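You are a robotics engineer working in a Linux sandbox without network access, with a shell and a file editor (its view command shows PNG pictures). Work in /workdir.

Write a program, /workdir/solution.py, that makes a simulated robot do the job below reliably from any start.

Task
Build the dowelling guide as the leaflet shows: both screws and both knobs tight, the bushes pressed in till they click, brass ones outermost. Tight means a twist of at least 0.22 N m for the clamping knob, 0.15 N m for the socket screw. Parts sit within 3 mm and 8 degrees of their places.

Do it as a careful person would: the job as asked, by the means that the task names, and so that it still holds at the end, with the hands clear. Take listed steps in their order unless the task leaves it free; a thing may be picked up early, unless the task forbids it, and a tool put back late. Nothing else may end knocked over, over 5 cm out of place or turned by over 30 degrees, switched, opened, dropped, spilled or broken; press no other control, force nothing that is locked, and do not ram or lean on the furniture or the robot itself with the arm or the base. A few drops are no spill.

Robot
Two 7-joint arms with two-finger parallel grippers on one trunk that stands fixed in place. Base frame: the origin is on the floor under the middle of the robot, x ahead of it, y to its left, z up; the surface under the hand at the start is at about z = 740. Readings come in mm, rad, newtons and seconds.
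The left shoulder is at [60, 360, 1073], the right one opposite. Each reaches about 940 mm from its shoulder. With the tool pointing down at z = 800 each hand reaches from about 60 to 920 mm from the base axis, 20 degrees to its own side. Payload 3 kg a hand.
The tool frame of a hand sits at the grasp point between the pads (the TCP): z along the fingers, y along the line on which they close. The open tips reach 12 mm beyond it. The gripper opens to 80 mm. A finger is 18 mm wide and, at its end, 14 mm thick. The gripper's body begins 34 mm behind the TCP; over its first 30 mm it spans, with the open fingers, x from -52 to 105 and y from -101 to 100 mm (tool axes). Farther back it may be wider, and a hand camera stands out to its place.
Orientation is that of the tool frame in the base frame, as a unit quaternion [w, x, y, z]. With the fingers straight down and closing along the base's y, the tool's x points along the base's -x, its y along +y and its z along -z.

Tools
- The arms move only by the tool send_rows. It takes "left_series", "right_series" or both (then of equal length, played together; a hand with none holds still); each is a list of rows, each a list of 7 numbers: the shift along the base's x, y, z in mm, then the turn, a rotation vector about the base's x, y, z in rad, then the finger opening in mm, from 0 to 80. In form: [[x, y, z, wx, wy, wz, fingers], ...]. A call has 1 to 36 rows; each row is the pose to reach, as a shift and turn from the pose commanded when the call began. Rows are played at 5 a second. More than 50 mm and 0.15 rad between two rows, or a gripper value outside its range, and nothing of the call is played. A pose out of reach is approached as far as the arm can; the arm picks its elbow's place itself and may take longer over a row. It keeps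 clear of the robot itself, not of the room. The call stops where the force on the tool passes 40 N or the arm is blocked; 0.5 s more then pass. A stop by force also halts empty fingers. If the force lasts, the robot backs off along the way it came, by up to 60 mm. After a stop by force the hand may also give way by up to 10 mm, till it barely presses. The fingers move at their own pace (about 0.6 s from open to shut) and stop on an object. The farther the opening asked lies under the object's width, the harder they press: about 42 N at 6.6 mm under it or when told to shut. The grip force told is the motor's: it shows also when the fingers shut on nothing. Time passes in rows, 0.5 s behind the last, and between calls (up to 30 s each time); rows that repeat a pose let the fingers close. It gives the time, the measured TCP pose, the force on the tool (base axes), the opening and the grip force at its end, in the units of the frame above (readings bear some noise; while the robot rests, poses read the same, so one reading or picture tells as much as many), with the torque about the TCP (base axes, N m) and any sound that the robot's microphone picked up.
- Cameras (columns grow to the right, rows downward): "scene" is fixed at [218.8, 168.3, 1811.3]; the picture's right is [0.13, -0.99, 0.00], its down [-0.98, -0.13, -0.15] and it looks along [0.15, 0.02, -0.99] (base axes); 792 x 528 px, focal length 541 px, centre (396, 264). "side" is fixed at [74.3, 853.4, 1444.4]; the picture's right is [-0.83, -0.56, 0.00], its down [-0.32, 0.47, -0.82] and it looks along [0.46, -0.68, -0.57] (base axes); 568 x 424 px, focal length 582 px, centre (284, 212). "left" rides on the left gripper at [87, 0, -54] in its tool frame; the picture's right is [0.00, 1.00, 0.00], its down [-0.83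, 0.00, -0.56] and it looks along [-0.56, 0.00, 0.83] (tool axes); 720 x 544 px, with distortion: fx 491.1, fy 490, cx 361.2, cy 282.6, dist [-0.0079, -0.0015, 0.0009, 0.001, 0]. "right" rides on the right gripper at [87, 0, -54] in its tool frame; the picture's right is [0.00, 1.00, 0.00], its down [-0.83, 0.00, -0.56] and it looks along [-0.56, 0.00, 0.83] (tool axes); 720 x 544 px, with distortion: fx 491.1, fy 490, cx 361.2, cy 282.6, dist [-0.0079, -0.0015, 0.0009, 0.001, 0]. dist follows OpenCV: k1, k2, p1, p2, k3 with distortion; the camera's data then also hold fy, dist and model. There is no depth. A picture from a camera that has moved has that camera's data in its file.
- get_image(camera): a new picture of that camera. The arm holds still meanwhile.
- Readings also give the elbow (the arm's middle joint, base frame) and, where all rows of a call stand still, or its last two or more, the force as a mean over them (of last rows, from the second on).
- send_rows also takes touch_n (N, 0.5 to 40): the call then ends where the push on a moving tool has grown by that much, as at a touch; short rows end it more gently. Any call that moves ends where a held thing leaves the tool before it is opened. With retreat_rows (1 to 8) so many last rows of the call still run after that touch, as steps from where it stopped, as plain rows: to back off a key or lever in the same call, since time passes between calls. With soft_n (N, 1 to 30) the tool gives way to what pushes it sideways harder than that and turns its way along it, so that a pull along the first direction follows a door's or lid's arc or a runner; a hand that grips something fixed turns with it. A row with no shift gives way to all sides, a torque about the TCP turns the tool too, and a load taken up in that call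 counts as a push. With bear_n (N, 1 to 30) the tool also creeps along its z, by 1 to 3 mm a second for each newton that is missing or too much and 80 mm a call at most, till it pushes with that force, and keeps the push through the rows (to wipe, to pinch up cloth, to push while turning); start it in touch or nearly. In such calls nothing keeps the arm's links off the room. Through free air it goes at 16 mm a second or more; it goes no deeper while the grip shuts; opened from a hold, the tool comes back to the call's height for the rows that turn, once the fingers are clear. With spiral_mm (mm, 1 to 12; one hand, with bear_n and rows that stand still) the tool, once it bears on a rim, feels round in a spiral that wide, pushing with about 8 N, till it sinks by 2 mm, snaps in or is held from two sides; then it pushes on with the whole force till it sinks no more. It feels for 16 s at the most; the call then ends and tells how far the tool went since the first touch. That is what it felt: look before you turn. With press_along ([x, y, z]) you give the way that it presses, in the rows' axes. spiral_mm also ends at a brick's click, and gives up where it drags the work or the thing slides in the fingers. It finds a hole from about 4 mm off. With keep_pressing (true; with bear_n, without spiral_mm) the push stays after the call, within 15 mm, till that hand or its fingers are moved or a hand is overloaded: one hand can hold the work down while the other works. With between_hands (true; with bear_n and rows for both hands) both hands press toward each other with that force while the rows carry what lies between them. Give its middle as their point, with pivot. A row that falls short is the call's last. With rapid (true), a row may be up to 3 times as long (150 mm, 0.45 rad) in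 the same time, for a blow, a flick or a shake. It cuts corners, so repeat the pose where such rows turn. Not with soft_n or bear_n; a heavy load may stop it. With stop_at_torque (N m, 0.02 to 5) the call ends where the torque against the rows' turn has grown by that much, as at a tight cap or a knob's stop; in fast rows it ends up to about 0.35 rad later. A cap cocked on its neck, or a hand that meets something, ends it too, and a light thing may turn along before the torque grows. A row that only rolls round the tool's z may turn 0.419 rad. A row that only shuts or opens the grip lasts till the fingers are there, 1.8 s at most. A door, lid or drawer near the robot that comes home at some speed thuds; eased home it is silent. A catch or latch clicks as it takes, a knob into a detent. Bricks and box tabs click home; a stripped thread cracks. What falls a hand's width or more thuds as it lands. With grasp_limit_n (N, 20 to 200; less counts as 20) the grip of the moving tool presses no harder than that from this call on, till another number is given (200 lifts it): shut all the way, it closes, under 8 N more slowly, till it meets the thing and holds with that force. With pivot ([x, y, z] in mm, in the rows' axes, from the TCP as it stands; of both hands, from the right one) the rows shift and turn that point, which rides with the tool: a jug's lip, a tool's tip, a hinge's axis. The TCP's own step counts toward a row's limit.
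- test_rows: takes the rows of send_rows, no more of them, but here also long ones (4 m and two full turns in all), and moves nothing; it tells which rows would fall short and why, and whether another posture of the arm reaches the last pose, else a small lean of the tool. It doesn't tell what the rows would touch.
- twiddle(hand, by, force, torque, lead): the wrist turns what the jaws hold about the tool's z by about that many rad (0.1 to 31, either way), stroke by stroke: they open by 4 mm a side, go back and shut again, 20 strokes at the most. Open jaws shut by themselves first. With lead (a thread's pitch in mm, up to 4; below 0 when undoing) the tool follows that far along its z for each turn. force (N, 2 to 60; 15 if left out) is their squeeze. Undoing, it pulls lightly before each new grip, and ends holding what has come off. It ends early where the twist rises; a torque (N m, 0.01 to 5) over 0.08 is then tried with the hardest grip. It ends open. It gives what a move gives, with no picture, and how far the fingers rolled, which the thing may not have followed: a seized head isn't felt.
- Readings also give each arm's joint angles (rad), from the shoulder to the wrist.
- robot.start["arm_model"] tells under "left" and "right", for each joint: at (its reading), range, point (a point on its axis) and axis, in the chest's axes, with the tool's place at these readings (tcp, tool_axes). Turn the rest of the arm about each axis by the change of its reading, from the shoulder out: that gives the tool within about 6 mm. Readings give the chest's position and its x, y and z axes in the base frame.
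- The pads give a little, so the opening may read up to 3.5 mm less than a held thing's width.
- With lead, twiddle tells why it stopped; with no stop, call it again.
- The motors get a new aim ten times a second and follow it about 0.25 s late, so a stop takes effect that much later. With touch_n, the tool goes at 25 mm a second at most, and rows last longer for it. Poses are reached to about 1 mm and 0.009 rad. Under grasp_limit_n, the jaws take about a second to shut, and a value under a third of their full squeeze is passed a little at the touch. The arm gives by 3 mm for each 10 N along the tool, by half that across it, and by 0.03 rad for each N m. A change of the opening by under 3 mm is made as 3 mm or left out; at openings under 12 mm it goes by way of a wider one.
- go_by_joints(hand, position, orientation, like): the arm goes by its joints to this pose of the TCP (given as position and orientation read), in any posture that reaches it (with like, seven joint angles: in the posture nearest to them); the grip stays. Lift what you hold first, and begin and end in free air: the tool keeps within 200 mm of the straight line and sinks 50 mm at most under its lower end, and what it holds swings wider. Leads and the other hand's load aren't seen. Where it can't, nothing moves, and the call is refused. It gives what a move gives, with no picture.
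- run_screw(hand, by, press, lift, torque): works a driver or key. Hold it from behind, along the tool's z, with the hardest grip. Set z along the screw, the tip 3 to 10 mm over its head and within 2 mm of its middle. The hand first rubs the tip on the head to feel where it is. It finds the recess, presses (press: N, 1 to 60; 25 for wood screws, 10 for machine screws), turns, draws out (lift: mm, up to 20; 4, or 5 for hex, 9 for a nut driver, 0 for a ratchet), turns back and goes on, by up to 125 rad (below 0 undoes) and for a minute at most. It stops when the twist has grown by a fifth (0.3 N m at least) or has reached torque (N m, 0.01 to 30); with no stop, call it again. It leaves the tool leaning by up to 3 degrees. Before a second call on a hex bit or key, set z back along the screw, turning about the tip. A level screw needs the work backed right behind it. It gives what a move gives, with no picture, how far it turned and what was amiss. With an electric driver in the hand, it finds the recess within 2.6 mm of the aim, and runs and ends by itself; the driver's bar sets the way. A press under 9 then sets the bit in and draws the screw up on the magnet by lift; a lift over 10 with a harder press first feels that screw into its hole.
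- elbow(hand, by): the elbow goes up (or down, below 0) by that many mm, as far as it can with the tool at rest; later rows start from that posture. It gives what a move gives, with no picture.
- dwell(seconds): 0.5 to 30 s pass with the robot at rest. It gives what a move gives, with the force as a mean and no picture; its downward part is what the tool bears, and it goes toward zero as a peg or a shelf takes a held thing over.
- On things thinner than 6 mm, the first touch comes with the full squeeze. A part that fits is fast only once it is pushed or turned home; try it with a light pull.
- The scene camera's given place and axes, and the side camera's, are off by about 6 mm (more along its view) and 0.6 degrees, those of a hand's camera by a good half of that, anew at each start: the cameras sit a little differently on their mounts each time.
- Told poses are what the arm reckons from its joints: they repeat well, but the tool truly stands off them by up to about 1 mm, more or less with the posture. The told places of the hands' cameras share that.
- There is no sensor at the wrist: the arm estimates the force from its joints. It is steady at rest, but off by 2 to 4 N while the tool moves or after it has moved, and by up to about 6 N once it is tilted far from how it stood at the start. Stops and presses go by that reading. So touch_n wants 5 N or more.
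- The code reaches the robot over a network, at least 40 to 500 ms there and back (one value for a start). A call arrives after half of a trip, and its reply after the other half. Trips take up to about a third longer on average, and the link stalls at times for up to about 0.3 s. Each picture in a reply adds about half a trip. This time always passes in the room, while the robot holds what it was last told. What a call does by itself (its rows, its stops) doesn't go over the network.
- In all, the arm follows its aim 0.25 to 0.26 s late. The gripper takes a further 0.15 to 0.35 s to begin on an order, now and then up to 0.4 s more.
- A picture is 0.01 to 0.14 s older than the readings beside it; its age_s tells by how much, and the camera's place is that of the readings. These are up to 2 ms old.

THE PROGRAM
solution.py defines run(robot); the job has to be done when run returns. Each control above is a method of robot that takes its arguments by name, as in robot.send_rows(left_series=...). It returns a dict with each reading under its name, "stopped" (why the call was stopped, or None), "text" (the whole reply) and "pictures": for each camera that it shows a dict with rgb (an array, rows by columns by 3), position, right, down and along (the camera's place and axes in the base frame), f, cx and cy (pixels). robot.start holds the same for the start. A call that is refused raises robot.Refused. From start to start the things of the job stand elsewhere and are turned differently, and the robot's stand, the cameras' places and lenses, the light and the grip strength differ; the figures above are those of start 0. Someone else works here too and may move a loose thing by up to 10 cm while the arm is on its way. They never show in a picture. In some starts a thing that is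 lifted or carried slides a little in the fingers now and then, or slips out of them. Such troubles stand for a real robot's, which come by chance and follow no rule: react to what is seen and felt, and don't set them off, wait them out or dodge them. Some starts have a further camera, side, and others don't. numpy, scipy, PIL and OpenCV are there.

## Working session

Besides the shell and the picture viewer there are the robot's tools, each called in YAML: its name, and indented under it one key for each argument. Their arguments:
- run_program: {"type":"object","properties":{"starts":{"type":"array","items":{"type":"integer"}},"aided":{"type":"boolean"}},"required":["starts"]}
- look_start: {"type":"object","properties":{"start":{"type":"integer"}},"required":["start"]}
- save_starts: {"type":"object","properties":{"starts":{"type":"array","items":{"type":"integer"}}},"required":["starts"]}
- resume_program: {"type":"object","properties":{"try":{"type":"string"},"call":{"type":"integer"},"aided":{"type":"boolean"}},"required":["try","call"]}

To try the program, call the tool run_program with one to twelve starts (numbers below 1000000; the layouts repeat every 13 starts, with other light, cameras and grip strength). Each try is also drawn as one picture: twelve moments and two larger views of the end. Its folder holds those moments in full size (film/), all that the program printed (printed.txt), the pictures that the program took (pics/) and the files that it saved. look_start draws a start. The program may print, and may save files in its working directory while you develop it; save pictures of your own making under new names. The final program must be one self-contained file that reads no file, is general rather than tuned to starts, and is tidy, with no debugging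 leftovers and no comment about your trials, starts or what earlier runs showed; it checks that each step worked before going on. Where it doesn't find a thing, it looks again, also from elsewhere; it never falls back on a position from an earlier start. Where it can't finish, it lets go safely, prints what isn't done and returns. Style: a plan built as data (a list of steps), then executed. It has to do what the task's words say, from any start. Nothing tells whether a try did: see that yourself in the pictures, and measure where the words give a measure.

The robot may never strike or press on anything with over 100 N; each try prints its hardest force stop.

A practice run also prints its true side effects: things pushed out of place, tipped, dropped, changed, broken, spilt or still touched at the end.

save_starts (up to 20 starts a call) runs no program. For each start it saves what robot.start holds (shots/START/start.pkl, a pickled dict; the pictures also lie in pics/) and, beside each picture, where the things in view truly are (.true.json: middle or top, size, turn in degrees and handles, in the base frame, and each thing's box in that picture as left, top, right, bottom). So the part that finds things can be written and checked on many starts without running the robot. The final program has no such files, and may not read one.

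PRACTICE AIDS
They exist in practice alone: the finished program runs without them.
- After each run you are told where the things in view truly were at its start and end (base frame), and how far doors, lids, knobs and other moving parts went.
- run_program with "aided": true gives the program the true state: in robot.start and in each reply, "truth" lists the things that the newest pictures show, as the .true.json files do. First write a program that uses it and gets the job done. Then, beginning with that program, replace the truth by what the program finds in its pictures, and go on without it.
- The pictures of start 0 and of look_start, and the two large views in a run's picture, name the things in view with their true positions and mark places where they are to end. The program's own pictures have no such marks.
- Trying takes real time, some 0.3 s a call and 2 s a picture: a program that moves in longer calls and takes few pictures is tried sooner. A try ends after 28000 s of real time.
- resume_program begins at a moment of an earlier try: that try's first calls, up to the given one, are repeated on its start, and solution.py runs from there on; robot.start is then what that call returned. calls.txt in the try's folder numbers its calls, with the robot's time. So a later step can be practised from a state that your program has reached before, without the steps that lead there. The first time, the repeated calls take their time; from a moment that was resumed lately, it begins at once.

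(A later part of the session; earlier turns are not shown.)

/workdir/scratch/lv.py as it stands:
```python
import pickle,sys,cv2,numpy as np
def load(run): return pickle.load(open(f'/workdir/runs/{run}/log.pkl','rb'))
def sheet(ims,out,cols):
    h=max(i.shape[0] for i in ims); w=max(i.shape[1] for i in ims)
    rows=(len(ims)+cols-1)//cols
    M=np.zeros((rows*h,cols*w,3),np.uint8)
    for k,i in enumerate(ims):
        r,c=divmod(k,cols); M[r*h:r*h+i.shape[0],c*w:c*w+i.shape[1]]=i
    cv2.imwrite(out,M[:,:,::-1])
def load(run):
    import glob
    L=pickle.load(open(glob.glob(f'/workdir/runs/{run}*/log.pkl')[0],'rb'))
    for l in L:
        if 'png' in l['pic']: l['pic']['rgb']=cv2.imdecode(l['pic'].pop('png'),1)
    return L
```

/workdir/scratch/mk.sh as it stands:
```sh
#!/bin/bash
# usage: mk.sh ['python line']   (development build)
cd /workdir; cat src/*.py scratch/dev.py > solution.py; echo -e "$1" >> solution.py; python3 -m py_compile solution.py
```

```bash
cd /workdir; cat src/k_steps.py; cat scratch/v2.py; cat scratch/u8.py
```

```text
# ---------------------------------------------------------------- the steps of the job

def misfit(thing, seat, world):
    """How far a thing is from sitting in the seat, as a share of what is allowed."""
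    goal = nearest_turn([pose.shifted(-seat.drop * Z) for pose in seat.goals(world)], thing.pose)
    off = thing.middle - goal(thing.shape.middle)
    turned = abs(wrap(thing.pose.yaw - goal.yaw)) if seat.kind in (BAR, PLATE, SPACER) else 0
    tipped = np.radians(angle(thing.pose.axis, goal.axis)) * thing.shape.radius
    return max(np.hypot(*off[:2]) / 1.8, abs(off[2]) / seat.play, tipped / (3.5 if seat.kind is KEY else 1.8), turned / 5)


def occupant(cell, seat):
    """The thing that is in the seat, or nearest to it."""
    place = seat.pose(cell.world)(seat.kind.shape.middle)
    return min(cell.world.all(seat.kind), key=lambda thing: np.linalg.norm(thing.middle - place))


def confirm(cell, hand, thing, seat):
    """See that a thing just let go sits in the seat."""
    world, view = cell.world, hand.look()
    cell.refit(world.the(STAND if seat.anchor is STAND else BASE), [view])
    thing.pose = nearest_turn([pose.shifted(-seat.drop * Z) for pose in seat.goals(world)], thing.pose)
    if not (cell.refit(thing, [view]) and misfit(thing, seat, world) < 0.75):
        if not (cell.inspect(thing) and misfit(thing, seat, world) < 1):
            raise Trouble(f"the {seat.kind.name} does not sit in its place")
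    if seat.kind is not KEY:
        thing.seated = True
        if thing.pose.tilt > 90:
            thing.pose = thing.pose @ Pose(2 * thing.shape.middle, turn(Y, 180))
        middle = seat.pose(world)(thing.shape.middle)
        thing.pose = Pose((*thing.middle[:2], middle[2] - thing.shape.middle[2]), turn(Z, thing.pose.yaw))


def mount(cell, seat):
    """Fetch a part and set it in its seat."""
    hand = cell.fetch(seat)
    thing = hand.load
    cell.let_go(hand, cell.lower(hand, seat))
    confirm(cell, hand, thing, seat)


def drive(cell, seat):
    """Run a screw down with the hex key till it is tight."""
    screw = occupant(cell, seat)
    for _ in range(5):
        head = cell.world.the(BAR).pose.inv()(screw.pose(32 * Z))
        socket = Seat(KEY, BAR, (*seat.place[:2], head[2]), 0, lean=3)
        hand = cell.fetch(socket)
        cell.aim_at(hand, socket, 6)
        reply = hand.call("run_screw", hand=hand.name, by=45, press=10, lift=5, torque=SCREW_TORQUE)
        hand.go((hand.pose.shifted(25 * Z), 6))
        view = hand.look()
        cell.refit(cell.world.the(BASE), [view])
        cell.refit(cell.world.the(BAR), [view])
        foot = seat.pose(cell.world)
        screw.pose = fit(SCREW.shape, foot.shifted(-3 * Z), [view], (0.02, 0.02, 5, 0.01, 0.01, 0.01), (12, 8, 5, 3, 2),
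                         cell.world.beside(screw))
        if "twist has grown" in reply["text"] and screw.pose.p[2] < foot.p[2] - 4.5:
            return
    raise Trouble("the screw does not go tight")


def put_key_back(cell):
    mount(cell, cell.key_seat)


def tighten(cell, seat):
    """Spin a knob down its stud, stroke by stroke, then turn it tight while pressing the base to the board."""
    knob = occupant(cell, seat)
    hand = min(cell.hands, key=lambda hand: np.linalg.norm(knob.middle - hand.shoulder))
    cell.travel(hand, Pose(knob.pose.p + 65 * Z, upright(hand.mid_yaw(knob.middle) + 118)), 50)
    view = hand.look()
    if not (cell.refit(cell.world.the(BASE), [view]) and cell.refit(knob, [view])):
        raise Trouble("the knob is no longer where it was")
    first = hand.mid_yaw(knob.middle) + 118
    first += wrap(knob.pose.yaw - first, 60)
    place = np.r_[seat.pose(cell.world).p[:2], knob.pose.p[2] + 25.5]
    hand.go((Pose(place + 28 * Z, upright(first)), 8))
    if hand.feel(Pose(place, upright(first))):
        raise Trouble("the fingers met something on their way to the knob")

    def roll(start, end, sink, count, **options):
        return hand.play([Pose(place - sink * t * Z, upright(start + t * (end - start)))
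                          for t in np.minimum(np.arange(1, count + 2) / count, 1)], **options)

    def grip():
        hand.fingers(0)
        if not 34 < hand.width < 42:
            hand.fingers(50)
            raise Trouble("the fingers missed the knob")

    for _ in range(12):
        grip()
        stop = roll(first, first - 240, PITCH * 2 / 3, 11, stop_at_torque=0.2)
        turned = first - hand.yaw(hand.pose)
        place = place - PITCH * turned / 360 * Z
        knob.pose = Pose(knob.pose.p - PITCH * turned / 360 * Z, turn(Z, hand.yaw(hand.pose)))
        hand.fingers(50)
        if stop:
            break
        roll(first - 240, first, 0, 11)
    else:
        raise Trouble("the knob does not go down its stud")
    last = hand.yaw(hand.pose)
    if turned > 150:
        roll(last, last + 120, 0, 6)
    grip()
    hand.play([hand.pose.shifted(-3.5 * Z)] * 2)
    twists = []
    while len(twists) < 25 and not (len(twists) >= 2 and min(twists[-2:]) > KNOB_TORQUE - 0.08 and np.mean(twists[-2:]) > KNOB_TORQUE):
        hand.play([hand.pose.turned(turn(Z, -4))] * 3)
        twists.append(hand.twist)
    knob.pose = Pose(knob.pose.p, turn(Z, hand.yaw(hand.pose)))
    hand.play([hand.pose.turned(turn(Z, 1)).shifted(3 * Z)] * 2)
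    cell.let_go(hand, 50)
    view = hand.look()
    cell.refit(cell.world.the(BASE), [view])
    foot = cell.world.the(BASE).pose((*seat.place[:2], 60))
    knob.pose = fit(KNOB.shape, Pose(foot + Z, knob.pose.R), [view], (0.02, 0.02, 5, 0.01, 0.01, 10), (12, 8, 5, 3, 2))
    if len(twists) >= 25 or knob.pose.p[2] > foot[2] + 1.5:
        raise Trouble("the knob does not go tight")


def press_in(cell, seat):
    """Set a bush in its hole and press it home, first in the grip, then with the finger tips."""
    hand = cell.fetch(seat)
    bush, heard = hand.load, hand.clicks
    opening = cell.lower(hand, seat)
    if hand.clicks == heard:
        hand.play(hand.between(hand.pose, hand.pose.shifted(-16 * Z), 2), touch_n=28)
    cell.let_go(hand, opening)
    for step in (2, 5, 8):
        if hand.clicks == heard:
            top = seat.pose(cell.world)((0, 0, 20 + TIP))
            tool = putting(cell.relief(bush), hand, [Pose(top, upright(yaw)) for yaw in range(0, 360, 15)], Pose(), 0, 1).tool
            cell.travel(hand, tool.shifted(12 * Z), 0)
            hand.feel(tool.shifted(-3 * Z))
            hand.play(hand.between(hand.pose, hand.pose.shifted(-24 * Z), step))
            hand.go((tool.shifted(45 * Z), 10))
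    confirm(cell, hand, bush, replace(seat, play=1.2))
    if hand.clicks == heard:
        print(f"The {seat.kind.name} sits flush, but no click was heard.")


def look_round(cell):
    """Set up the cameras and find the things."""
    if cell.centre is None:
        cell.calibrate()
    cell.survey(STAND, KEY)
    key = cell.world.the(STAND).pose.inv() @ cell.world.the(KEY).pose
    cell.key_seat = Seat(KEY, STAND, (0, 65, 2), 20, lean=3, yaw=key.yaw)


def recover(cell):
    """Free the hands and see anew where everything is."""
    for hand in cell.hands:
        if hand.load and hand.load.kind is KEY:
            put_key_back(cell)
        elif hand.load:
            cell.set_aside(hand)
    cell.survey()


# ---------------------------------------------------------------- the plan

PITCH, SCREW_TORQUE, KNOB_TORQUE = 1.25, 0.45, 0.42    # mm a turn; N m, with a margin over the 0.15 and 0.22 asked

SCREW_SEATS = [Seat(SCREW, BAR, (0, y, 0), 18) for y in (46, -46)]
KNOB_SEATS = [Seat(KNOB, BASE, (-20, y, 67.5), 4.5, play=2.5) for y in (86, -86)]

PLAN = [
    ("find the base and the parts", look_round),
    ("lay the stop bar in the recess", mount, Seat(BAR, BASE, (28, 0, 23), 3, play=1.6)),
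    *[("set a socket screw in the bar", mount, seat) for seat in SCREW_SEATS],
    *[("tighten a socket screw", drive, seat) for seat in SCREW_SEATS],
    ("put the hex key back in its stand", put_key_back),
    *[("put a spacer on its stud", mount, Seat(SPACER, BASE, (-20, y, 26), 46)) for y in (86, -86)],
    ("put the guide plate on the studs", mount, Seat(PLATE, BASE, (-20, 0, 48), 14)),
    *[("put a washer on its stud", mount, Seat(WASHER, BASE, (-20, y, 58), 11, drop=3)) for y in (86, -86)],
    *[step for seat in KNOB_SEATS for step in (("set a knob on its stud", mount, seat), ("tighten a knob", tighten, seat))],
    *[(f"press a {kind.name} in", press_in, Seat(kind, PLATE, (0, y, 0), 10, play=4))
      for kind, y in ((BRASS, 54), (STEEL, 18), (STEEL, -18), (BRASS, -54))],
    ("take the hands away", Cell.park),
]


def attempt(cell, title, action, *arguments):
    """Carry out one step, and again from a fresh look if it goes wrong. Tells whether it is done."""
    cell.shunned = []
    for again in range(5):
        try:
            if again and action is not look_round:
                recover(cell)
            action(cell, *arguments)
            return True
        except Trouble as trouble:
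            print(f"{title}: {trouble}")
    return False


def run(robot):
    cell = Cell(robot)
    for done, step in enumerate(PLAN):
        if not attempt(cell, *step):
            print("Not done: " + "; ".join(title for title, *_ in PLAN[done:]))
            return
    print("The dowelling guide is built.")
import sys,glob,time,pickle; sys.path.insert(0,'/workdir/scratch')
from lv import sheet
import cv2; cv2.setNumThreads(1)
for f in sorted(glob.glob('/workdir/src/[a-z]_*.py')): exec(compile(open(f).read(),f,'exec'))
from types import SimpleNamespace as NS
np.set_printoptions(suppress=True,linewidth=200,precision=2)
KN={k.name:k for k in KINDS}
NAMES={'work board':'board','base':'guide base','stand':'stand','washer rest':'rest','guide plate':'blue','stop bar':'stop bar','hex key':'hex key','knob':'knob','socket screw':'socket screw','washer':'wide washer','brass bush':'brass','steel bush':'steel','spacer':'spacer'}
def draw(v,shape,pose,s=3,pad=15,size=None,others=()):
    P,uv,_=outline(shape,pose,v,others)
    if len(P)<2: return np.zeros((10,10,3),np.uint8)
    lo=np.maximum(uv.min(0).astype(int)-pad,0); hi=np.minimum(uv.max(0).astype(int)+pad,(v.width,v.height))
    if (hi<=lo+2).any(): return np.zeros((10,10,3),np.uint8)
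    if size: s=size/max(hi-lo)
    im=cv2.resize(v.rgb[lo[1]:hi[1],lo[0]:hi[0]],None,fx=s,fy=s,interpolation=cv2.INTER_CUBIC)
    for q in ((uv-lo+0.5)*s-0.5): cv2.circle(im,(int(round(q[0]*16)),int(round(q[1]*16))),10,(0,255,0),-1,cv2.LINE_AA,4)
    return im
def rundir(run): return (glob.glob(f'/workdir/runs/{run}') or glob.glob(f'/workdir/runs/{run}*'))[0]
def load(run):
    f=open(rundir(run)+'/log.pkl','rb'); L=[]
    while True:
        try: L.append(pickle.load(f))
        except Exception: return L
def mkview(l,cal=None):
    pic=dict(l['pic']); pic['rgb']=cv2.imdecode(pic.pop('png'),1); m,b,w=cal or l['cal']
    v=View(pic,NS(width=l['st'][l['cam']+'_grip_width'],mount=m,bias=b,white=w)); v.cam=l['cam']; v.tag=l['tag']; return v
def mkworld(dump,clutter=None):
    w=World(); w.things=[Thing(KN[n],Pose(p,R),s) for n,p,R,s,h in dump]
    if clutter is not None: w.clutter=clutter.astype(np.float32)
    return w
def truths(L):
    T={}
    for l in L:
        for t in l['truth'] or []: T[(t['name'],tuple(np.round(np.array(t['centre'])/8)))]=t
    return list(T.values())
def err(th,T):
    c=[t for t in T if NAMES[th.kind.name] in t['name']]
    if not c: return ''
    t=min(c,key=lambda t:np.linalg.norm(t['centre']-th.middle)); return f"err{(th.middle-t['centre']).round(1)} yaw {t['yaw']} tilt {t['tilt']}"
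def say(th,T=()): return f"{th.kind.name:13s} {th.middle.round(1)} yaw {th.pose.yaw:.1f} tilt {th.pose.tilt:.1f} {err(th,T)}"
def mkcell(run,k):
    S=pickle.load(open(f'{rundir(run)}/state{k}.pkl','rb')); st=pickle.load(open('/workdir/shots/0/start.pkl','rb'))
    cell=Cell(NS(start=st)); cell.world=mkworld(S['world'],S['clutter']); cell.centre=S['centre']; return cell
def save(name,ims,cols=4,size=None):
    h=max(i.shape[0] for i in ims); w=max(i.shape[1] for i in ims); rows=-(-len(ims)//cols)
    out=np.zeros((rows*h,cols*w,3),np.uint8)
    for k,i in enumerate(ims): out[k//cols*h:k//cols*h+i.shape[0],k%cols*w:k%cols*w+i.shape[1]]=i
    if size: out=cv2.resize(out,None,fx=size/out.shape[1],fy=size/out.shape[1],interpolation=cv2.INTER_AREA)
    cv2.imwrite(f'/workdir/scratch/{name}.png',out[...,::-1])
def relimg(h):
    im=cv2.applyColorMap(np.clip((h-740)*3,0,255).astype(np.uint8),cv2.COLORMAP_TURBO)[...,::-1]
    return im[100:800,100:1200][::-1,::-1]
def pairsof(run,k):
    L=load(run); V=[mkview(l) for l in L if l['tag']=='photograph'][16*k:16*k+16]
    return L,list(zip(V[::2],V[1::2]))
# plan all picks offline
exec(open('/workdir/scratch/v2.py').read())
def _mv(m): return f"cost {m.cost:5.1f} {m.hand.name:5s} lean {180-m.tool.tilt:.0f} yaw {m.hand.yaw(m.tool):.0f} held{m.held.p.round(1)} psi {180-m.held.tilt:.0f} w {m.width} o {m.opening}" if m.tool else 'NONE'
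st0=pickle.load(open('/workdir/shots/0/start.pkl','rb'))
for arg in sys.argv[1:]:
    cell=Cell(NS(start=st0)); cell.world=w=mkworld(pickle.load(open(f'scratch/w{arg}.pkl','rb')),np.load(f'scratch/c{arg}.npy')); print('==',arg); t0=time.process_time()
    for title,action,*a in PLAN:
        if action in (mount,press_in):
            seat=a[0]; things=sorted(w.loose(seat.kind),key=lambda t:np.linalg.norm(t.middle-seat.pose(w).p))
            for th in things:
                t=time.process_time(); m=cell.plan_pick(th,seat)
                if m.cost>30 : print(f'  {say(th)[:62]:62s}',_mv(m),f'cpu {time.process_time()-t:.1f}')
                if m.tool: break
            else:
                th=things[0]; t=time.process_time()
                try:
                    h,tool,sh=cell.plan_drag(th); th.pose=th.pose.shifted(sh); print('     drag',h.name,tool.p,f'lean {180-tool.tilt:.0f} yaw {h.yaw(tool):.0f}',tool.axis,sh,f'cpu {time.process_time()-t:.1f}',_mv(cell.plan_pick(th,seat)))
                except Trouble as e: print('     ',e)
            th.pose=seat.pose(w).shifted(-(6 if th.kind is SCREW else 7.5 if th.kind is KNOB else 0)*Z); th.seated=True
    print('  cpu',time.process_time()-t0)
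```

```bash
cd /workdir; scratch/mk.sh 'UNTIL=7'
```

```text
(no output)
```

run_program:
  starts: [26,28,29,30,31,33,34,35,37,38]
  aided: true

```text
start 26: the program ran to its end; ended at 421 s after 230 calls; force stops 0; side effects: dowel screw2 is still touched; picture: runs/023_start26/film.png
truly, at the start (base frame, mm): dowelling guide base middle [481.0, 115.0, 788.0], turned -90.0 degrees; aluminium stop bar middle [576.0, 126.0, 761.0], turned -86.0 degrees; blue guide plate middle [382.0, 115.0, 757.0], turned -90.0 degrees; spacer block middle [345.0, 270.0, 763.0], turned -128.0 degrees; wide washer middle [492.0, 300.0, 767.0], turned -90.0 degrees; spacer block middle [620.0, -22.0, 754.0], turned 90.0 degrees; wide washer middle [548.0, 300.0, 767.0], turned -90.0 degrees; clamping knob middle [423.0, 313.0, 765.0], turned 9.0 degrees; socket screw middle [627.0, 123.0, 746.0], turned 168.0 degrees; clamping knob middle [286.0, 197.0, 765.0], turned -164.0 degrees; socket screw middle [332.0, -100.0, 757.0], turned -105.0 degrees; brass bush middle [265.0, 75.0, 753.0], turned -3.0 degrees; steel bush middle [263.0, -12.0, 753.0], turned 12.0 degrees; steel bush middle [530.0, 249.0, 762.0], turned 71.0 degrees; brass bush middle [324.0, -6.0, 762.0], turned -55.0 degrees; t-handle hex key middle [582.0, -75.0, 810.0], turned -90.0 degrees
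truly, at the end (base frame, mm): dowelling guide base middle [480.0, 115.0, 788.0], turned -90.0 degrees; aluminium stop bar middle [508.0, 115.0, 784.0], turned -90.0 degrees; blue guide plate middle [382.0, 115.0, 757.0], turned -90.0 degrees; spacer block middle [345.0, 270.0, 763.0], turned -128.0 degrees; wide washer middle [492.0, 300.0, 767.0], turned -90.0 degrees; spacer block middle [620.0, -22.0, 754.0], turned 90.0 degrees; wide washer middle [548.0, 300.0, 767.0], turned -90.0 degrees; clamping knob middle [423.0, 313.0, 765.0], turned 9.0 degrees; socket screw middle [508.0, 161.0, 791.0], turned 138.0 degrees; clamping knob middle [286.0, 197.0, 765.0], turned -164.0 degrees; socket screw middle [360.0, -64.0, 807.0], turned -27.0 degrees; brass bush middle [265.0, 75.0, 753.0], turned -3.0 degrees; steel bush middle [263.0, -12.0, 753.0], turned 12.0 degrees; steel bush middle [530.0, 249.0, 762.0], turned 71.0 degrees; brass bush middle [324.0, -6.0, 762.0], turned -55.0 degrees; screw stand middle [516.0, -75.0, 763.0], turned 0.0 degrees
set a socket screw in the bar: the socket screw does not sit in the fingers as it should
set a socket screw in the bar: the socket screw does not sit in the fingers as it should
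set a socket screw in the bar: the socket screw does not sit in the fingers as it should
last step 3 calls 230 sim 421.0 real 661 cpu 74

start 28: the program ran to its end; ended at 952 s after 263 calls; force stops 0; side effects: dowel key is still touched; picture: runs/023_start28/film.png
truly, at the start (base frame, mm): dowelling guide base middle [581.0, -85.0, 788.0], turned -90.0 degrees; aluminium stop bar middle [675.0, -85.0, 761.0], turned -90.0 degrees; blue guide plate middle [482.0, -85.0, 757.0], turned -90.0 degrees; spacer block middle [717.0, 129.0, 758.0], turned -151.0 degrees; wide washer middle [592.0, 100.0, 767.0], turned -90.0 degrees; spacer block middle [359.0, -296.0, 754.0], turned 177.0 degrees; wide washer middle [648.0, 100.0, 767.0], turned -90.0 degrees; clamping knob middle [471.0, 154.0, 765.0], turned -150.0 degrees; socket screw middle [489.0, -217.0, 757.0], turned -173.0 degrees; clamping knob middle [340.0, -142.0, 759.0], turned -93.0 degrees; socket screw middle [567.0, 62.0, 757.0], turned 61.0 degrees; brass bush middle [496.0, 82.0, 762.0], turned 37.0 degrees; steel bush middle [425.0, 87.0, 762.0], turned -16.0 degrees; steel bush middle [435.0, -195.0, 762.0], turned 89.0 degrees; brass bush middle [603.0, 50.0, 762.0], turned -112.0 degrees; t-handle hex key middle [682.0, -275.0, 810.0], turned -90.0 degrees
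truly, at the end (base frame, mm): dowelling guide base middle [581.0, -85.0, 788.0], turned -90.0 degrees; aluminium stop bar middle [609.0, -85.0, 784.0], turned -90.0 degrees; blue guide plate middle [482.0, -85.0, 757.0], turned -90.0 degrees; spacer block middle [720.0, 129.0, 757.0], turned -153.0 degrees; wide washer middle [592.0, 101.0, 767.0], turned -90.0 degrees; spacer block middle [359.0, -296.0, 754.0], turned 177.0 degrees; wide washer middle [648.0, 101.0, 767.0], turned -90.0 degrees; clamping knob middle [471.0, 154.0, 765.0], turned -150.0 degrees; socket screw middle [608.0, -131.0, 785.0], turned 67.0 degrees; clamping knob middle [340.0, -142.0, 759.0], turned -93.0 degrees; socket screw middle [609.0, -39.0, 789.0], turned 38.0 degrees; brass bush middle [496.0, 82.0, 762.0], turned 37.0 degrees; steel bush middle [425.0, 87.0, 762.0], turned -16.0 degrees; steel bush middle [435.0, -195.0, 762.0], turned 89.0 degrees; brass bush middle [603.0, 51.0, 762.0], turned -112.0 degrees; t-handle hex key middle [608.0, -46.0, 861.0], turned 24.0 degrees
last step 5 calls 263 sim 951.4 real 2519 cpu 75

start 29: the program ran to its end; ended at 190 s after 97 calls; force stops 0; side effects: dowel screw1 is still touched; picture: runs/023_start29/film.png
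truly, at the start (base frame, mm): dowelling guide base middle [481.0, 115.0, 788.0], turned -90.0 degrees; aluminium stop bar middle [575.0, 115.0, 761.0], turned -90.0 degrees; blue guide plate middle [382.0, 115.0, 757.0], turned -90.0 degrees; spacer block middle [269.0, 324.0, 761.0], turned 65.0 degrees; wide washer middle [492.0, 300.0, 767.0], turned -90.0 degrees; spacer block middle [310.0, -50.0, 763.0], turned -85.0 degrees; wide washer middle [548.0, 300.0, 767.0], turned -90.0 degrees; clamping knob middle [365.0, 260.0, 765.0], turned 94.0 degrees; socket screw middle [643.0, 145.0, 745.0], turned 52.0 degrees; clamping knob middle [646.0, -1.0, 755.0], turned -103.0 degrees; socket screw middle [262.0, 143.0, 748.0], turned -54.0 degrees; brass bush middle [581.0, 230.0, 762.0], turned -57.0 degrees; steel bush middle [265.0, -58.0, 753.0], turned 127.0 degrees; steel bush middle [239.0, 11.0, 750.0], turned 15.0 degrees; brass bush middle [263.0, 184.0, 753.0], turned -29.0 degrees; t-handle hex key middle [582.0, -75.0, 810.0], turned -90.0 degrees
truly, at the end (base frame, mm): dowelling guide base middle [481.0, 115.0, 788.0], turned -90.0 degrees; aluminium stop bar middle [509.0, 116.0, 784.0], turned -90.0 degrees; blue guide plate middle [382.0, 115.0, 757.0], turned -90.0 degrees; spacer block middle [269.0, 324.0, 761.0], turned 65.0 degrees; wide washer middle [492.0, 300.0, 767.0], turned -90.0 degrees; spacer block middle [310.0, -50.0, 763.0], turned -85.0 degrees; wide washer middle [548.0, 300.0, 767.0], turned -90.0 degrees; clamping knob middle [365.0, 260.0, 765.0], turned 94.0 degrees; socket screw middle [389.0, -64.0, 882.0], turned 172.0 degrees; clamping knob middle [646.0, -1.0, 755.0], turned -103.0 degrees; socket screw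 middle [262.0, 143.0, 748.0], turned -54.0 degrees; brass bush middle [581.0, 230.0, 762.0], turned -57.0 degrees; steel bush middle [265.0, -58.0, 753.0], turned 127.0 degrees; steel bush middle [239.0, 11.0, 750.0], turned 15.0 degrees; brass bush middle [263.0, 184.0, 753.0], turned -29.0 degrees; screw stand middle [516.0, -75.0, 763.0], turned 0.0 degrees
set a socket screw in the bar: the right hand did not get to its place: out of reach
set a socket screw in the bar: the left hand did not get to its place: out of reach
set a socket screw in the bar: the left hand did not get to its place: out of reach
last step 2 calls 97 sim 190.4 real 360 cpu 46

start 30: the program ran to its end; ended at 683 s after 300 calls; force stops 0; side effects: none; picture: runs/023_start30/film.png
truly, at the start (base frame, mm): dowelling guide base middle [531.0, -85.0, 788.0], turned -90.0 degrees; aluminium stop bar middle [641.0, -48.0, 761.0], turned 54.0 degrees; blue guide plate middle [432.0, -85.0, 757.0], turned -90.0 degrees; spacer block middle [341.0, 48.0, 763.0], turned 158.0 degrees; wide washer middle [542.0, 100.0, 767.0], turned -90.0 degrees; spacer block middle [359.0, -190.0, 763.0], turned -10.0 degrees; wide washer middle [598.0, 100.0, 767.0], turned -90.0 degrees; clamping knob middle [405.0, 146.0, 765.0], turned 76.0 degrees; socket screw middle [672.0, -143.0, 748.0], turned -99.0 degrees; clamping knob middle [342.0, -247.0, 765.0], turned -117.0 degrees; socket screw middle [542.0, -231.0, 757.0], turned -30.0 degrees; brass bush middle [604.0, 51.0, 762.0], turned -111.0 degrees; steel bush middle [290.0, -77.0, 750.0], turned -14.0 degrees; steel bush middle [334.0, -147.0, 762.0], turned -95.0 degrees; brass bush middle [665.0, -208.0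, 753.0], turned -107.0 degrees; t-handle hex key middle [632.0, -275.0, 810.0], turned -90.0 degrees
truly, at the end (base frame, mm): dowelling guide base middle [531.0, -85.0, 788.0], turned -90.0 degrees; aluminium stop bar middle [559.0, -85.0, 784.0], turned 90.0 degrees; blue guide plate middle [432.0, -85.0, 757.0], turned -90.0 degrees; spacer block middle [341.0, 48.0, 763.0], turned 158.0 degrees; wide washer middle [542.0, 100.0, 767.0], turned -90.0 degrees; spacer block middle [359.0, -190.0, 763.0], turned -10.0 degrees; wide washer middle [598.0, 100.0, 767.0], turned -90.0 degrees; clamping knob middle [405.0, 146.0, 765.0], turned 76.0 degrees; socket screw middle [559.0, -39.0, 791.0], turned -159.0 degrees; clamping knob middle [342.0, -247.0, 765.0], turned -117.0 degrees; socket screw middle [420.0, -265.0, 757.0], turned 118.0 degrees; brass bush middle [604.0, 51.0, 762.0], turned -111.0 degrees; steel bush middle [290.0, -77.0, 750.0], turned -14.0 degrees; steel bush middle [334.0, -147.0, 762.0], turned -95.0 degrees; brass bush middle [665.0, -208.0, 753.0], turned -107.0 degrees; screw stand middle [566.0, -275.0, 763.0], turned 0.0 degrees
set a socket screw in the bar: the socket screw does not sit in the fingers as it should
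set a socket screw in the bar: the right hand did not get to its place: out of reach
set a socket screw in the bar: the right hand did not get to its place: out of reach
last step 3 calls 300 sim 682.6 real 1030 cpu 149

start 31: the program ran to its end; ended at 462 s after 255 calls; force stops 0; side effects: dowel screw2 is still touched; picture: runs/023_start31/film.png
truly, at the start (base frame, mm): dowelling guide base middle [531.0, 65.0, 788.0], turned -90.0 degrees; aluminium stop bar middle [643.0, 112.0, 761.0], turned -71.0 degrees; blue guide plate middle [432.0, 65.0, 757.0], turned -90.0 degrees; spacer block middle [313.0, 188.0, 758.0], turned 134.0 degrees; wide washer middle [542.0, 250.0, 767.0], turned -90.0 degrees; spacer block middle [299.0, 126.0, 753.0], turned 14.0 degrees; wide washer middle [598.0, 250.0, 767.0], turned -90.0 degrees; clamping knob middle [415.0, 299.0, 765.0], turned 45.0 degrees; socket screw middle [460.0, -170.0, 757.0], turned -179.0 degrees; clamping knob middle [447.0, -92.0, 765.0], turned 100.0 degrees; socket screw middle [611.0, -44.0, 757.0], turned -11.0 degrees; brass bush middle [284.0, 61.0, 750.0], turned -109.0 degrees; steel bush middle [338.0, -18.0, 762.0], turned 13.0 degrees; steel bush middle [460.0, 199.0, 762.0], turned 98.0 degrees; brass bush middle [673.0, 2.0, 753.0], turned -97.0 degrees; t-handle hex key middle [632.0, -125.0, 810.0], turned -90.0 degrees
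truly, at the end (base frame, mm): dowelling guide base middle [531.0, 64.0, 788.0], turned -90.0 degrees; aluminium stop bar middle [559.0, 63.0, 784.0], turned -90.0 degrees; blue guide plate middle [432.0, 65.0, 757.0], turned -90.0 degrees; spacer block middle [312.0, 188.0, 758.0], turned 134.0 degrees; wide washer middle [542.0, 250.0, 767.0], turned -90.0 degrees; spacer block middle [299.0, 126.0, 753.0], turned 14.0 degrees; wide washer middle [598.0, 250.0, 767.0], turned -90.0 degrees; clamping knob middle [415.0, 299.0, 765.0], turned 45.0 degrees; socket screw middle [559.0, 17.0, 791.0], turned -115.0 degrees; clamping knob middle [447.0, -92.0, 765.0], turned 100.0 degrees; socket screw middle [380.0, 229.0, 807.0], turned -4.0 degrees; brass bush middle [284.0, 61.0, 750.0], turned -109.0 degrees; steel bush middle [338.0, -18.0, 762.0], turned 13.0 degrees; steel bush middle [460.0, 199.0, 762.0], turned 98.0 degrees; brass bush middle [673.0, 2.0, 753.0], turned -97.0 degrees; dark filler stick middle [416.0, 357.0, 765.0], turned 90.0 degrees
lay the stop bar in the recess: the base is no longer where it was
set a socket screw in the bar: the socket screw does not sit in its place
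set a socket screw in the bar: the socket screw does not sit in the fingers as it should
last step 3 calls 255 sim 462.0 real 738 cpu 66

start 33: the program ran to its end; ended at 1422 s after 662 calls; force stops 0; side effects: none; picture: runs/023_start33/film.png
truly, at the start (base frame, mm): dowelling guide base middle [531.0, 65.0, 788.0], turned -90.0 degrees; aluminium stop bar middle [625.0, 65.0, 761.0], turned -90.0 degrees; blue guide plate middle [432.0, 65.0, 757.0], turned -90.0 degrees; spacer block middle [350.0, 266.0, 763.0], turned 83.0 degrees; wide washer middle [542.0, 250.0, 767.0], turned -90.0 degrees; spacer block middle [365.0, -3.0, 763.0], turned 12.0 degrees; wide washer middle [598.0, 250.0, 767.0], turned -90.0 degrees; clamping knob middle [409.0, 287.0, 765.0], turned -46.0 degrees; socket screw middle [604.0, -47.0, 757.0], turned 45.0 degrees; clamping knob middle [438.0, -84.0, 765.0], turned 44.0 degrees; socket screw middle [671.0, 62.0, 746.0], turned -77.0 degrees; brass bush middle [419.0, -170.0, 762.0], turned 133.0 degrees; steel bush middle [501.0, 205.0, 762.0], turned -67.0 degrees; steel bush middle [330.0, 95.0, 762.0], turned 5.0 degrees; brass bush middle [427.0, 198.0, 762.0], turned -94.0 degrees; t-handle hex key middle [632.0, -125.0, 810.0], turned -90.0 degrees
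truly, at the end (base frame, mm): dowelling guide base middle [531.0, 65.0, 788.0], turned -90.0 degrees; aluminium stop bar middle [559.0, 65.0, 784.0], turned -90.0 degrees; blue guide plate middle [432.0, 65.0, 757.0], turned -90.0 degrees; spacer block middle [350.0, 266.0, 763.0], turned 83.0 degrees; wide washer middle [542.0, 250.0, 767.0], turned -90.0 degrees; spacer block middle [365.0, -3.0, 763.0], turned 12.0 degrees; wide washer middle [598.0, 250.0, 767.0], turned -90.0 degrees; clamping knob middle [409.0, 287.0, 765.0], turned -46.0 degrees; socket screw middle [616.0, -55.0, 757.0], turned -113.0 degrees; clamping knob middle [438.0, -84.0, 765.0], turned 44.0 degrees; socket screw middle [558.0, 19.0, 791.0], turned 75.0 degrees; brass bush middle [419.0, -170.0, 762.0], turned 133.0 degrees; steel bush middle [501.0, 205.0, 762.0], turned -67.0 degrees; steel bush middle [330.0, 95.0, 762.0], turned 5.0 degrees; brass bush middle [427.0, 198.0, 762.0], turned -94.0 degrees; t-handle hex key middle [632.0, -125.0, 810.0], turned -90.0 degrees
set a socket screw in the bar: no grip on the socket screw will put it in place
set a socket screw in the bar: no grip on the socket screw will put it in place
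set a socket screw in the bar: no grip on the socket screw will put it in place
last step 3 calls 662 sim 1421.8 real 2101 cpu 225

start 34: the program ran to its end; ended at 515 s after 240 calls; force stops 0; side effects: dowel screw2 is still touched; picture: runs/023_start34/film.png
truly, at the start (base frame, mm): dowelling guide base middle [581.0, -85.0, 788.0], turned -90.0 degrees; aluminium stop bar middle [700.0, -84.0, 761.0], turned -96.0 degrees; blue guide plate middle [482.0, -85.0, 757.0], turned -90.0 degrees; spacer block middle [507.0, 56.0, 763.0], turned 14.0 degrees; wide washer middle [592.0, 100.0, 767.0], turned -90.0 degrees; spacer block middle [410.0, -176.0, 763.0], turned -175.0 degrees; wide washer middle [648.0, 100.0, 767.0], turned -90.0 degrees; clamping knob middle [530.0, 117.0, 765.0], turned -89.0 degrees; socket screw middle [651.0, 47.0, 757.0], turned 24.0 degrees; clamping knob middle [411.0, -45.0, 765.0], turned -76.0 degrees; socket screw middle [452.0, -293.0, 757.0], turned 98.0 degrees; brass bush middle [428.0, 123.0, 762.0], turned -27.0 degrees; steel bush middle [655.0, -63.0, 762.0], turned -103.0 degrees; steel bush middle [384.0, -302.0, 762.0], turned 133.0 degrees; brass bush middle [361.0, -145.0, 753.0], turned -83.0 degrees; pale filler stick middle [466.0, 257.0, 765.0], turned 90.0 degrees
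truly, at the end (base frame, mm): dowelling guide base middle [581.0, -85.0, 788.0], turned -90.0 degrees; aluminium stop bar middle [609.0, -85.0, 784.0], turned -90.0 degrees; blue guide plate middle [482.0, -85.0, 757.0], turned -90.0 degrees; spacer block middle [507.0, 56.0, 763.0], turned 14.0 degrees; wide washer middle [592.0, 100.0, 767.0], turned -90.0 degrees; spacer block middle [410.0, -176.0, 763.0], turned -175.0 degrees; wide washer middle [648.0, 100.0, 767.0], turned -90.0 degrees; clamping knob middle [530.0, 117.0, 765.0], turned -89.0 degrees; socket screw middle [609.0, -39.0, 791.0], turned 81.0 degrees; clamping knob middle [411.0, -45.0, 765.0], turned -76.0 degrees; socket screw middle [456.0, -265.0, 807.0], turned -55.0 degrees; brass bush middle [428.0, 123.0, 762.0], turned -27.0 degrees; steel bush middle [655.0, -63.0, 762.0], turned -103.0 degrees; steel bush middle [384.0, -302.0, 762.0], turned 133.0 degrees; brass bush middle [361.0, -145.0, 753.0], turned -83.0 degrees; screw stand middle [616.0, -275.0, 763.0], turned 0.0 degrees
set a socket screw in the bar: the fingers shut to 0.0 mm on the socket screw
set a socket screw in the bar: the socket screw does not sit in the fingers as it should
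set a socket screw in the bar: the socket screw does not sit in the fingers as it should
last step 3 calls 240 sim 514.1 real 750 cpu 62

start 35: the program ran to its end; ended at 848 s after 216 calls; force stops 0; side effects: dowel key is still touched; picture: runs/023_start35/film.png
truly, at the start (base frame, mm): dowelling guide base middle [581.0, -35.0, 788.0], turned -90.0 degrees; aluminium stop bar middle [675.0, -35.0, 761.0], turned -90.0 degrees; blue guide plate middle [482.0, -35.0, 757.0], turned -90.0 degrees; spacer block middle [418.0, 78.0, 763.0], turned 122.0 degrees; wide washer middle [592.0, 150.0, 767.0], turned -90.0 degrees; spacer block middle [409.0, -234.0, 763.0], turned -174.0 degrees; wide washer middle [648.0, 150.0, 767.0], turned -90.0 degrees; clamping knob middle [519.0, 116.0, 765.0], turned -163.0 degrees; socket screw middle [594.0, -271.0, 757.0], turned -124.0 degrees; clamping knob middle [411.0, -8.0, 765.0], turned -41.0 degrees; socket screw middle [481.0, -243.0, 757.0], turned 33.0 degrees; brass bush middle [697.0, 63.0, 762.0], turned -21.0 degrees; steel bush middle [647.0, 101.0, 762.0], turned 150.0 degrees; steel bush middle [436.0, -169.0, 762.0], turned -126.0 degrees; brass bush middle [763.0, -90.0, 750.0], turned 158.0 degrees; t-handle hex key middle [682.0, -225.0, 810.0], turned -90.0 degrees
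truly, at the end (base frame, mm): dowelling guide base middle [582.0, -33.0, 788.0], turned -90.0 degrees; aluminium stop bar middle [610.0, -33.0, 784.0], turned -89.0 degrees; blue guide plate middle [482.0, -35.0, 757.0], turned -90.0 degrees; spacer block middle [418.0, 78.0, 763.0], turned 122.0 degrees; wide washer middle [592.0, 150.0, 767.0], turned -90.0 degrees; spacer block middle [410.0, -234.0, 763.0], turned -174.0 degrees; wide washer middle [648.0, 150.0, 767.0], turned -90.0 degrees; clamping knob middle [519.0, 116.0, 765.0], turned -163.0 degrees; socket screw middle [610.0, -79.0, 785.0], turned 96.0 degrees; clamping knob middle [411.0, -8.0, 765.0], turned -41.0 degrees; socket screw middle [610.0, 13.0, 789.0], turned 16.0 degrees; brass bush middle [697.0, 63.0, 762.0], turned -21.0 degrees; steel bush middle [647.0, 101.0, 762.0], turned 150.0 degrees; steel bush middle [436.0, -169.0, 762.0], turned -126.0 degrees; brass bush middle [763.0, -90.0, 750.0], turned 158.0 degrees; t-handle hex key middle [612.0, 12.0, 861.0], turned 39.0 degrees
last step 5 calls 216 sim 848.4 real 2453 cpu 50

start 37: the program ran to its end; ended at 869 s after 300 calls; force stops 0; side effects: none; picture: runs/023_start37/film.png
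truly, at the start (base frame, mm): dowelling guide base middle [481.0, 65.0, 788.0], turned -90.0 degrees; aluminium stop bar middle [590.0, 47.0, 761.0], turned 70.0 degrees; blue guide plate middle [382.0, 65.0, 757.0], turned -90.0 degrees; spacer block middle [252.0, 50.0, 754.0], turned -141.0 degrees; wide washer middle [492.0, 250.0, 767.0], turned -90.0 degrees; spacer block middle [261.0, -65.0, 758.0], turned -62.0 degrees; wide washer middle [548.0, 250.0, 767.0], turned -90.0 degrees; clamping knob middle [346.0, 297.0, 765.0], turned 134.0 degrees; socket screw middle [565.0, -55.0, 757.0], turned -51.0 degrees; clamping knob middle [305.0, -157.0, 765.0], turned -31.0 degrees; socket screw middle [250.0, -125.0, 747.0], turned 148.0 degrees; brass bush middle [569.0, 207.0, 762.0], turned 21.0 degrees; steel bush middle [513.0, 202.0, 762.0], turned 28.0 degrees; steel bush middle [383.0, -115.0, 762.0], turned -98.0 degrees; brass bush middle [262.0, 327.0, 749.0], turned 7.0 degrees; t-handle hex key middle [582.0, -125.0, 810.0], turned -90.0 degrees
truly, at the end (base frame, mm): dowelling guide base middle [481.0, 65.0, 788.0], turned -90.0 degrees; aluminium stop bar middle [509.0, 65.0, 784.0], turned 90.0 degrees; blue guide plate middle [382.0, 65.0, 757.0], turned -90.0 degrees; spacer block middle [252.0, 50.0, 754.0], turned -141.0 degrees; wide washer middle [492.0, 250.0, 767.0], turned -90.0 degrees; spacer block middle [261.0, -65.0, 758.0], turned -63.0 degrees; wide washer middle [548.0, 250.0, 767.0], turned -90.0 degrees; clamping knob middle [346.0, 297.0, 765.0], turned 134.0 degrees; socket screw middle [509.0, 111.0, 785.0], turned 156.0 degrees; clamping knob middle [305.0, -157.0, 765.0], turned -31.0 degrees; socket screw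 middle [509.0, 19.0, 791.0], turned 150.0 degrees; brass bush middle [569.0, 207.0, 762.0], turned 21.0 degrees; steel bush middle [513.0, 202.0, 762.0], turned 28.0 degrees; steel bush middle [383.0, -115.0, 762.0], turned -98.0 degrees; brass bush middle [262.0, 327.0, 749.0], turned 7.0 degrees; t-handle hex key middle [578.0, -124.0, 810.0], turned -90.0 degrees
tighten a socket screw: the screw does not go tight
tighten a socket screw: the hex key does not sit in its place
tighten a socket screw: the hex key is no longer where it was
last step 4 calls 300 sim 869.1 real 1983 cpu 90

start 38: the program ran to its end; ended at 959 s after 305 calls; force stops 0; side effects: dowel key is still touched; picture: runs/023_start38/film.png
truly, at the start (base frame, mm): dowelling guide base middle [581.0, -85.0, 788.0], turned -90.0 degrees; aluminium stop bar middle [675.0, -85.0, 761.0], turned -90.0 degrees; blue guide plate middle [482.0, -85.0, 757.0], turned -90.0 degrees; spacer block middle [384.0, 49.0, 763.0], turned 113.0 degrees; wide washer middle [592.0, 100.0, 767.0], turned -90.0 degrees; spacer block middle [408.0, -279.0, 763.0], turned -110.0 degrees; wide washer middle [648.0, 100.0, 767.0], turned -90.0 degrees; clamping knob middle [475.0, 157.0, 765.0], turned -124.0 degrees; socket screw middle [370.0, -161.0, 753.0], turned 165.0 degrees; clamping knob middle [492.0, -303.0, 765.0], turned -86.0 degrees; socket screw middle [436.0, -141.0, 757.0], turned -131.0 degrees; brass bush middle [392.0, -88.0, 762.0], turned 0.0 degrees; steel bush middle [674.0, -183.0, 762.0], turned -124.0 degrees; steel bush middle [356.0, -281.0, 753.0], turned -103.0 degrees; brass bush middle [430.0, 30.0, 762.0], turned -21.0 degrees; t-handle hex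 key middle [682.0, -275.0, 810.0], turned -90.0 degrees
truly, at the end (base frame, mm): dowelling guide base middle [582.0, -84.0, 788.0], turned -90.0 degrees; aluminium stop bar middle [609.0, -84.0, 784.0], turned -90.0 degrees; blue guide plate middle [482.0, -85.0, 757.0], turned -90.0 degrees; spacer block middle [384.0, 49.0, 763.0], turned 113.0 degrees; wide washer middle [592.0, 100.0, 767.0], turned -90.0 degrees; spacer block middle [408.0, -279.0, 763.0], turned -110.0 degrees; wide washer middle [648.0, 100.0, 767.0], turned -90.0 degrees; clamping knob middle [475.0, 157.0, 765.0], turned -124.0 degrees; socket screw middle [610.0, -130.0, 791.0], turned 120.0 degrees; clamping knob middle [492.0, -303.0, 765.0], turned -86.0 degrees; socket screw middle [610.0, -38.0, 790.0], turned -125.0 degrees; brass bush middle [392.0, -88.0, 762.0], turned 0.0 degrees; steel bush middle [674.0, -183.0, 762.0], turned -124.0 degrees; steel bush middle [356.0, -281.0, 753.0], turned -103.0 degrees; brass bush middle [430.0, 30.0, 762.0], turned -21.0 degrees; t-handle hex key middle [608.0, -35.0, 862.0], turned 49.0 degrees
set a socket screw in the bar: the left hand did not get to its place: out of reach
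tighten a socket screw: the screw does not go tight
last step 4 calls 305 sim 958.7 real 2431 cpu 53
```

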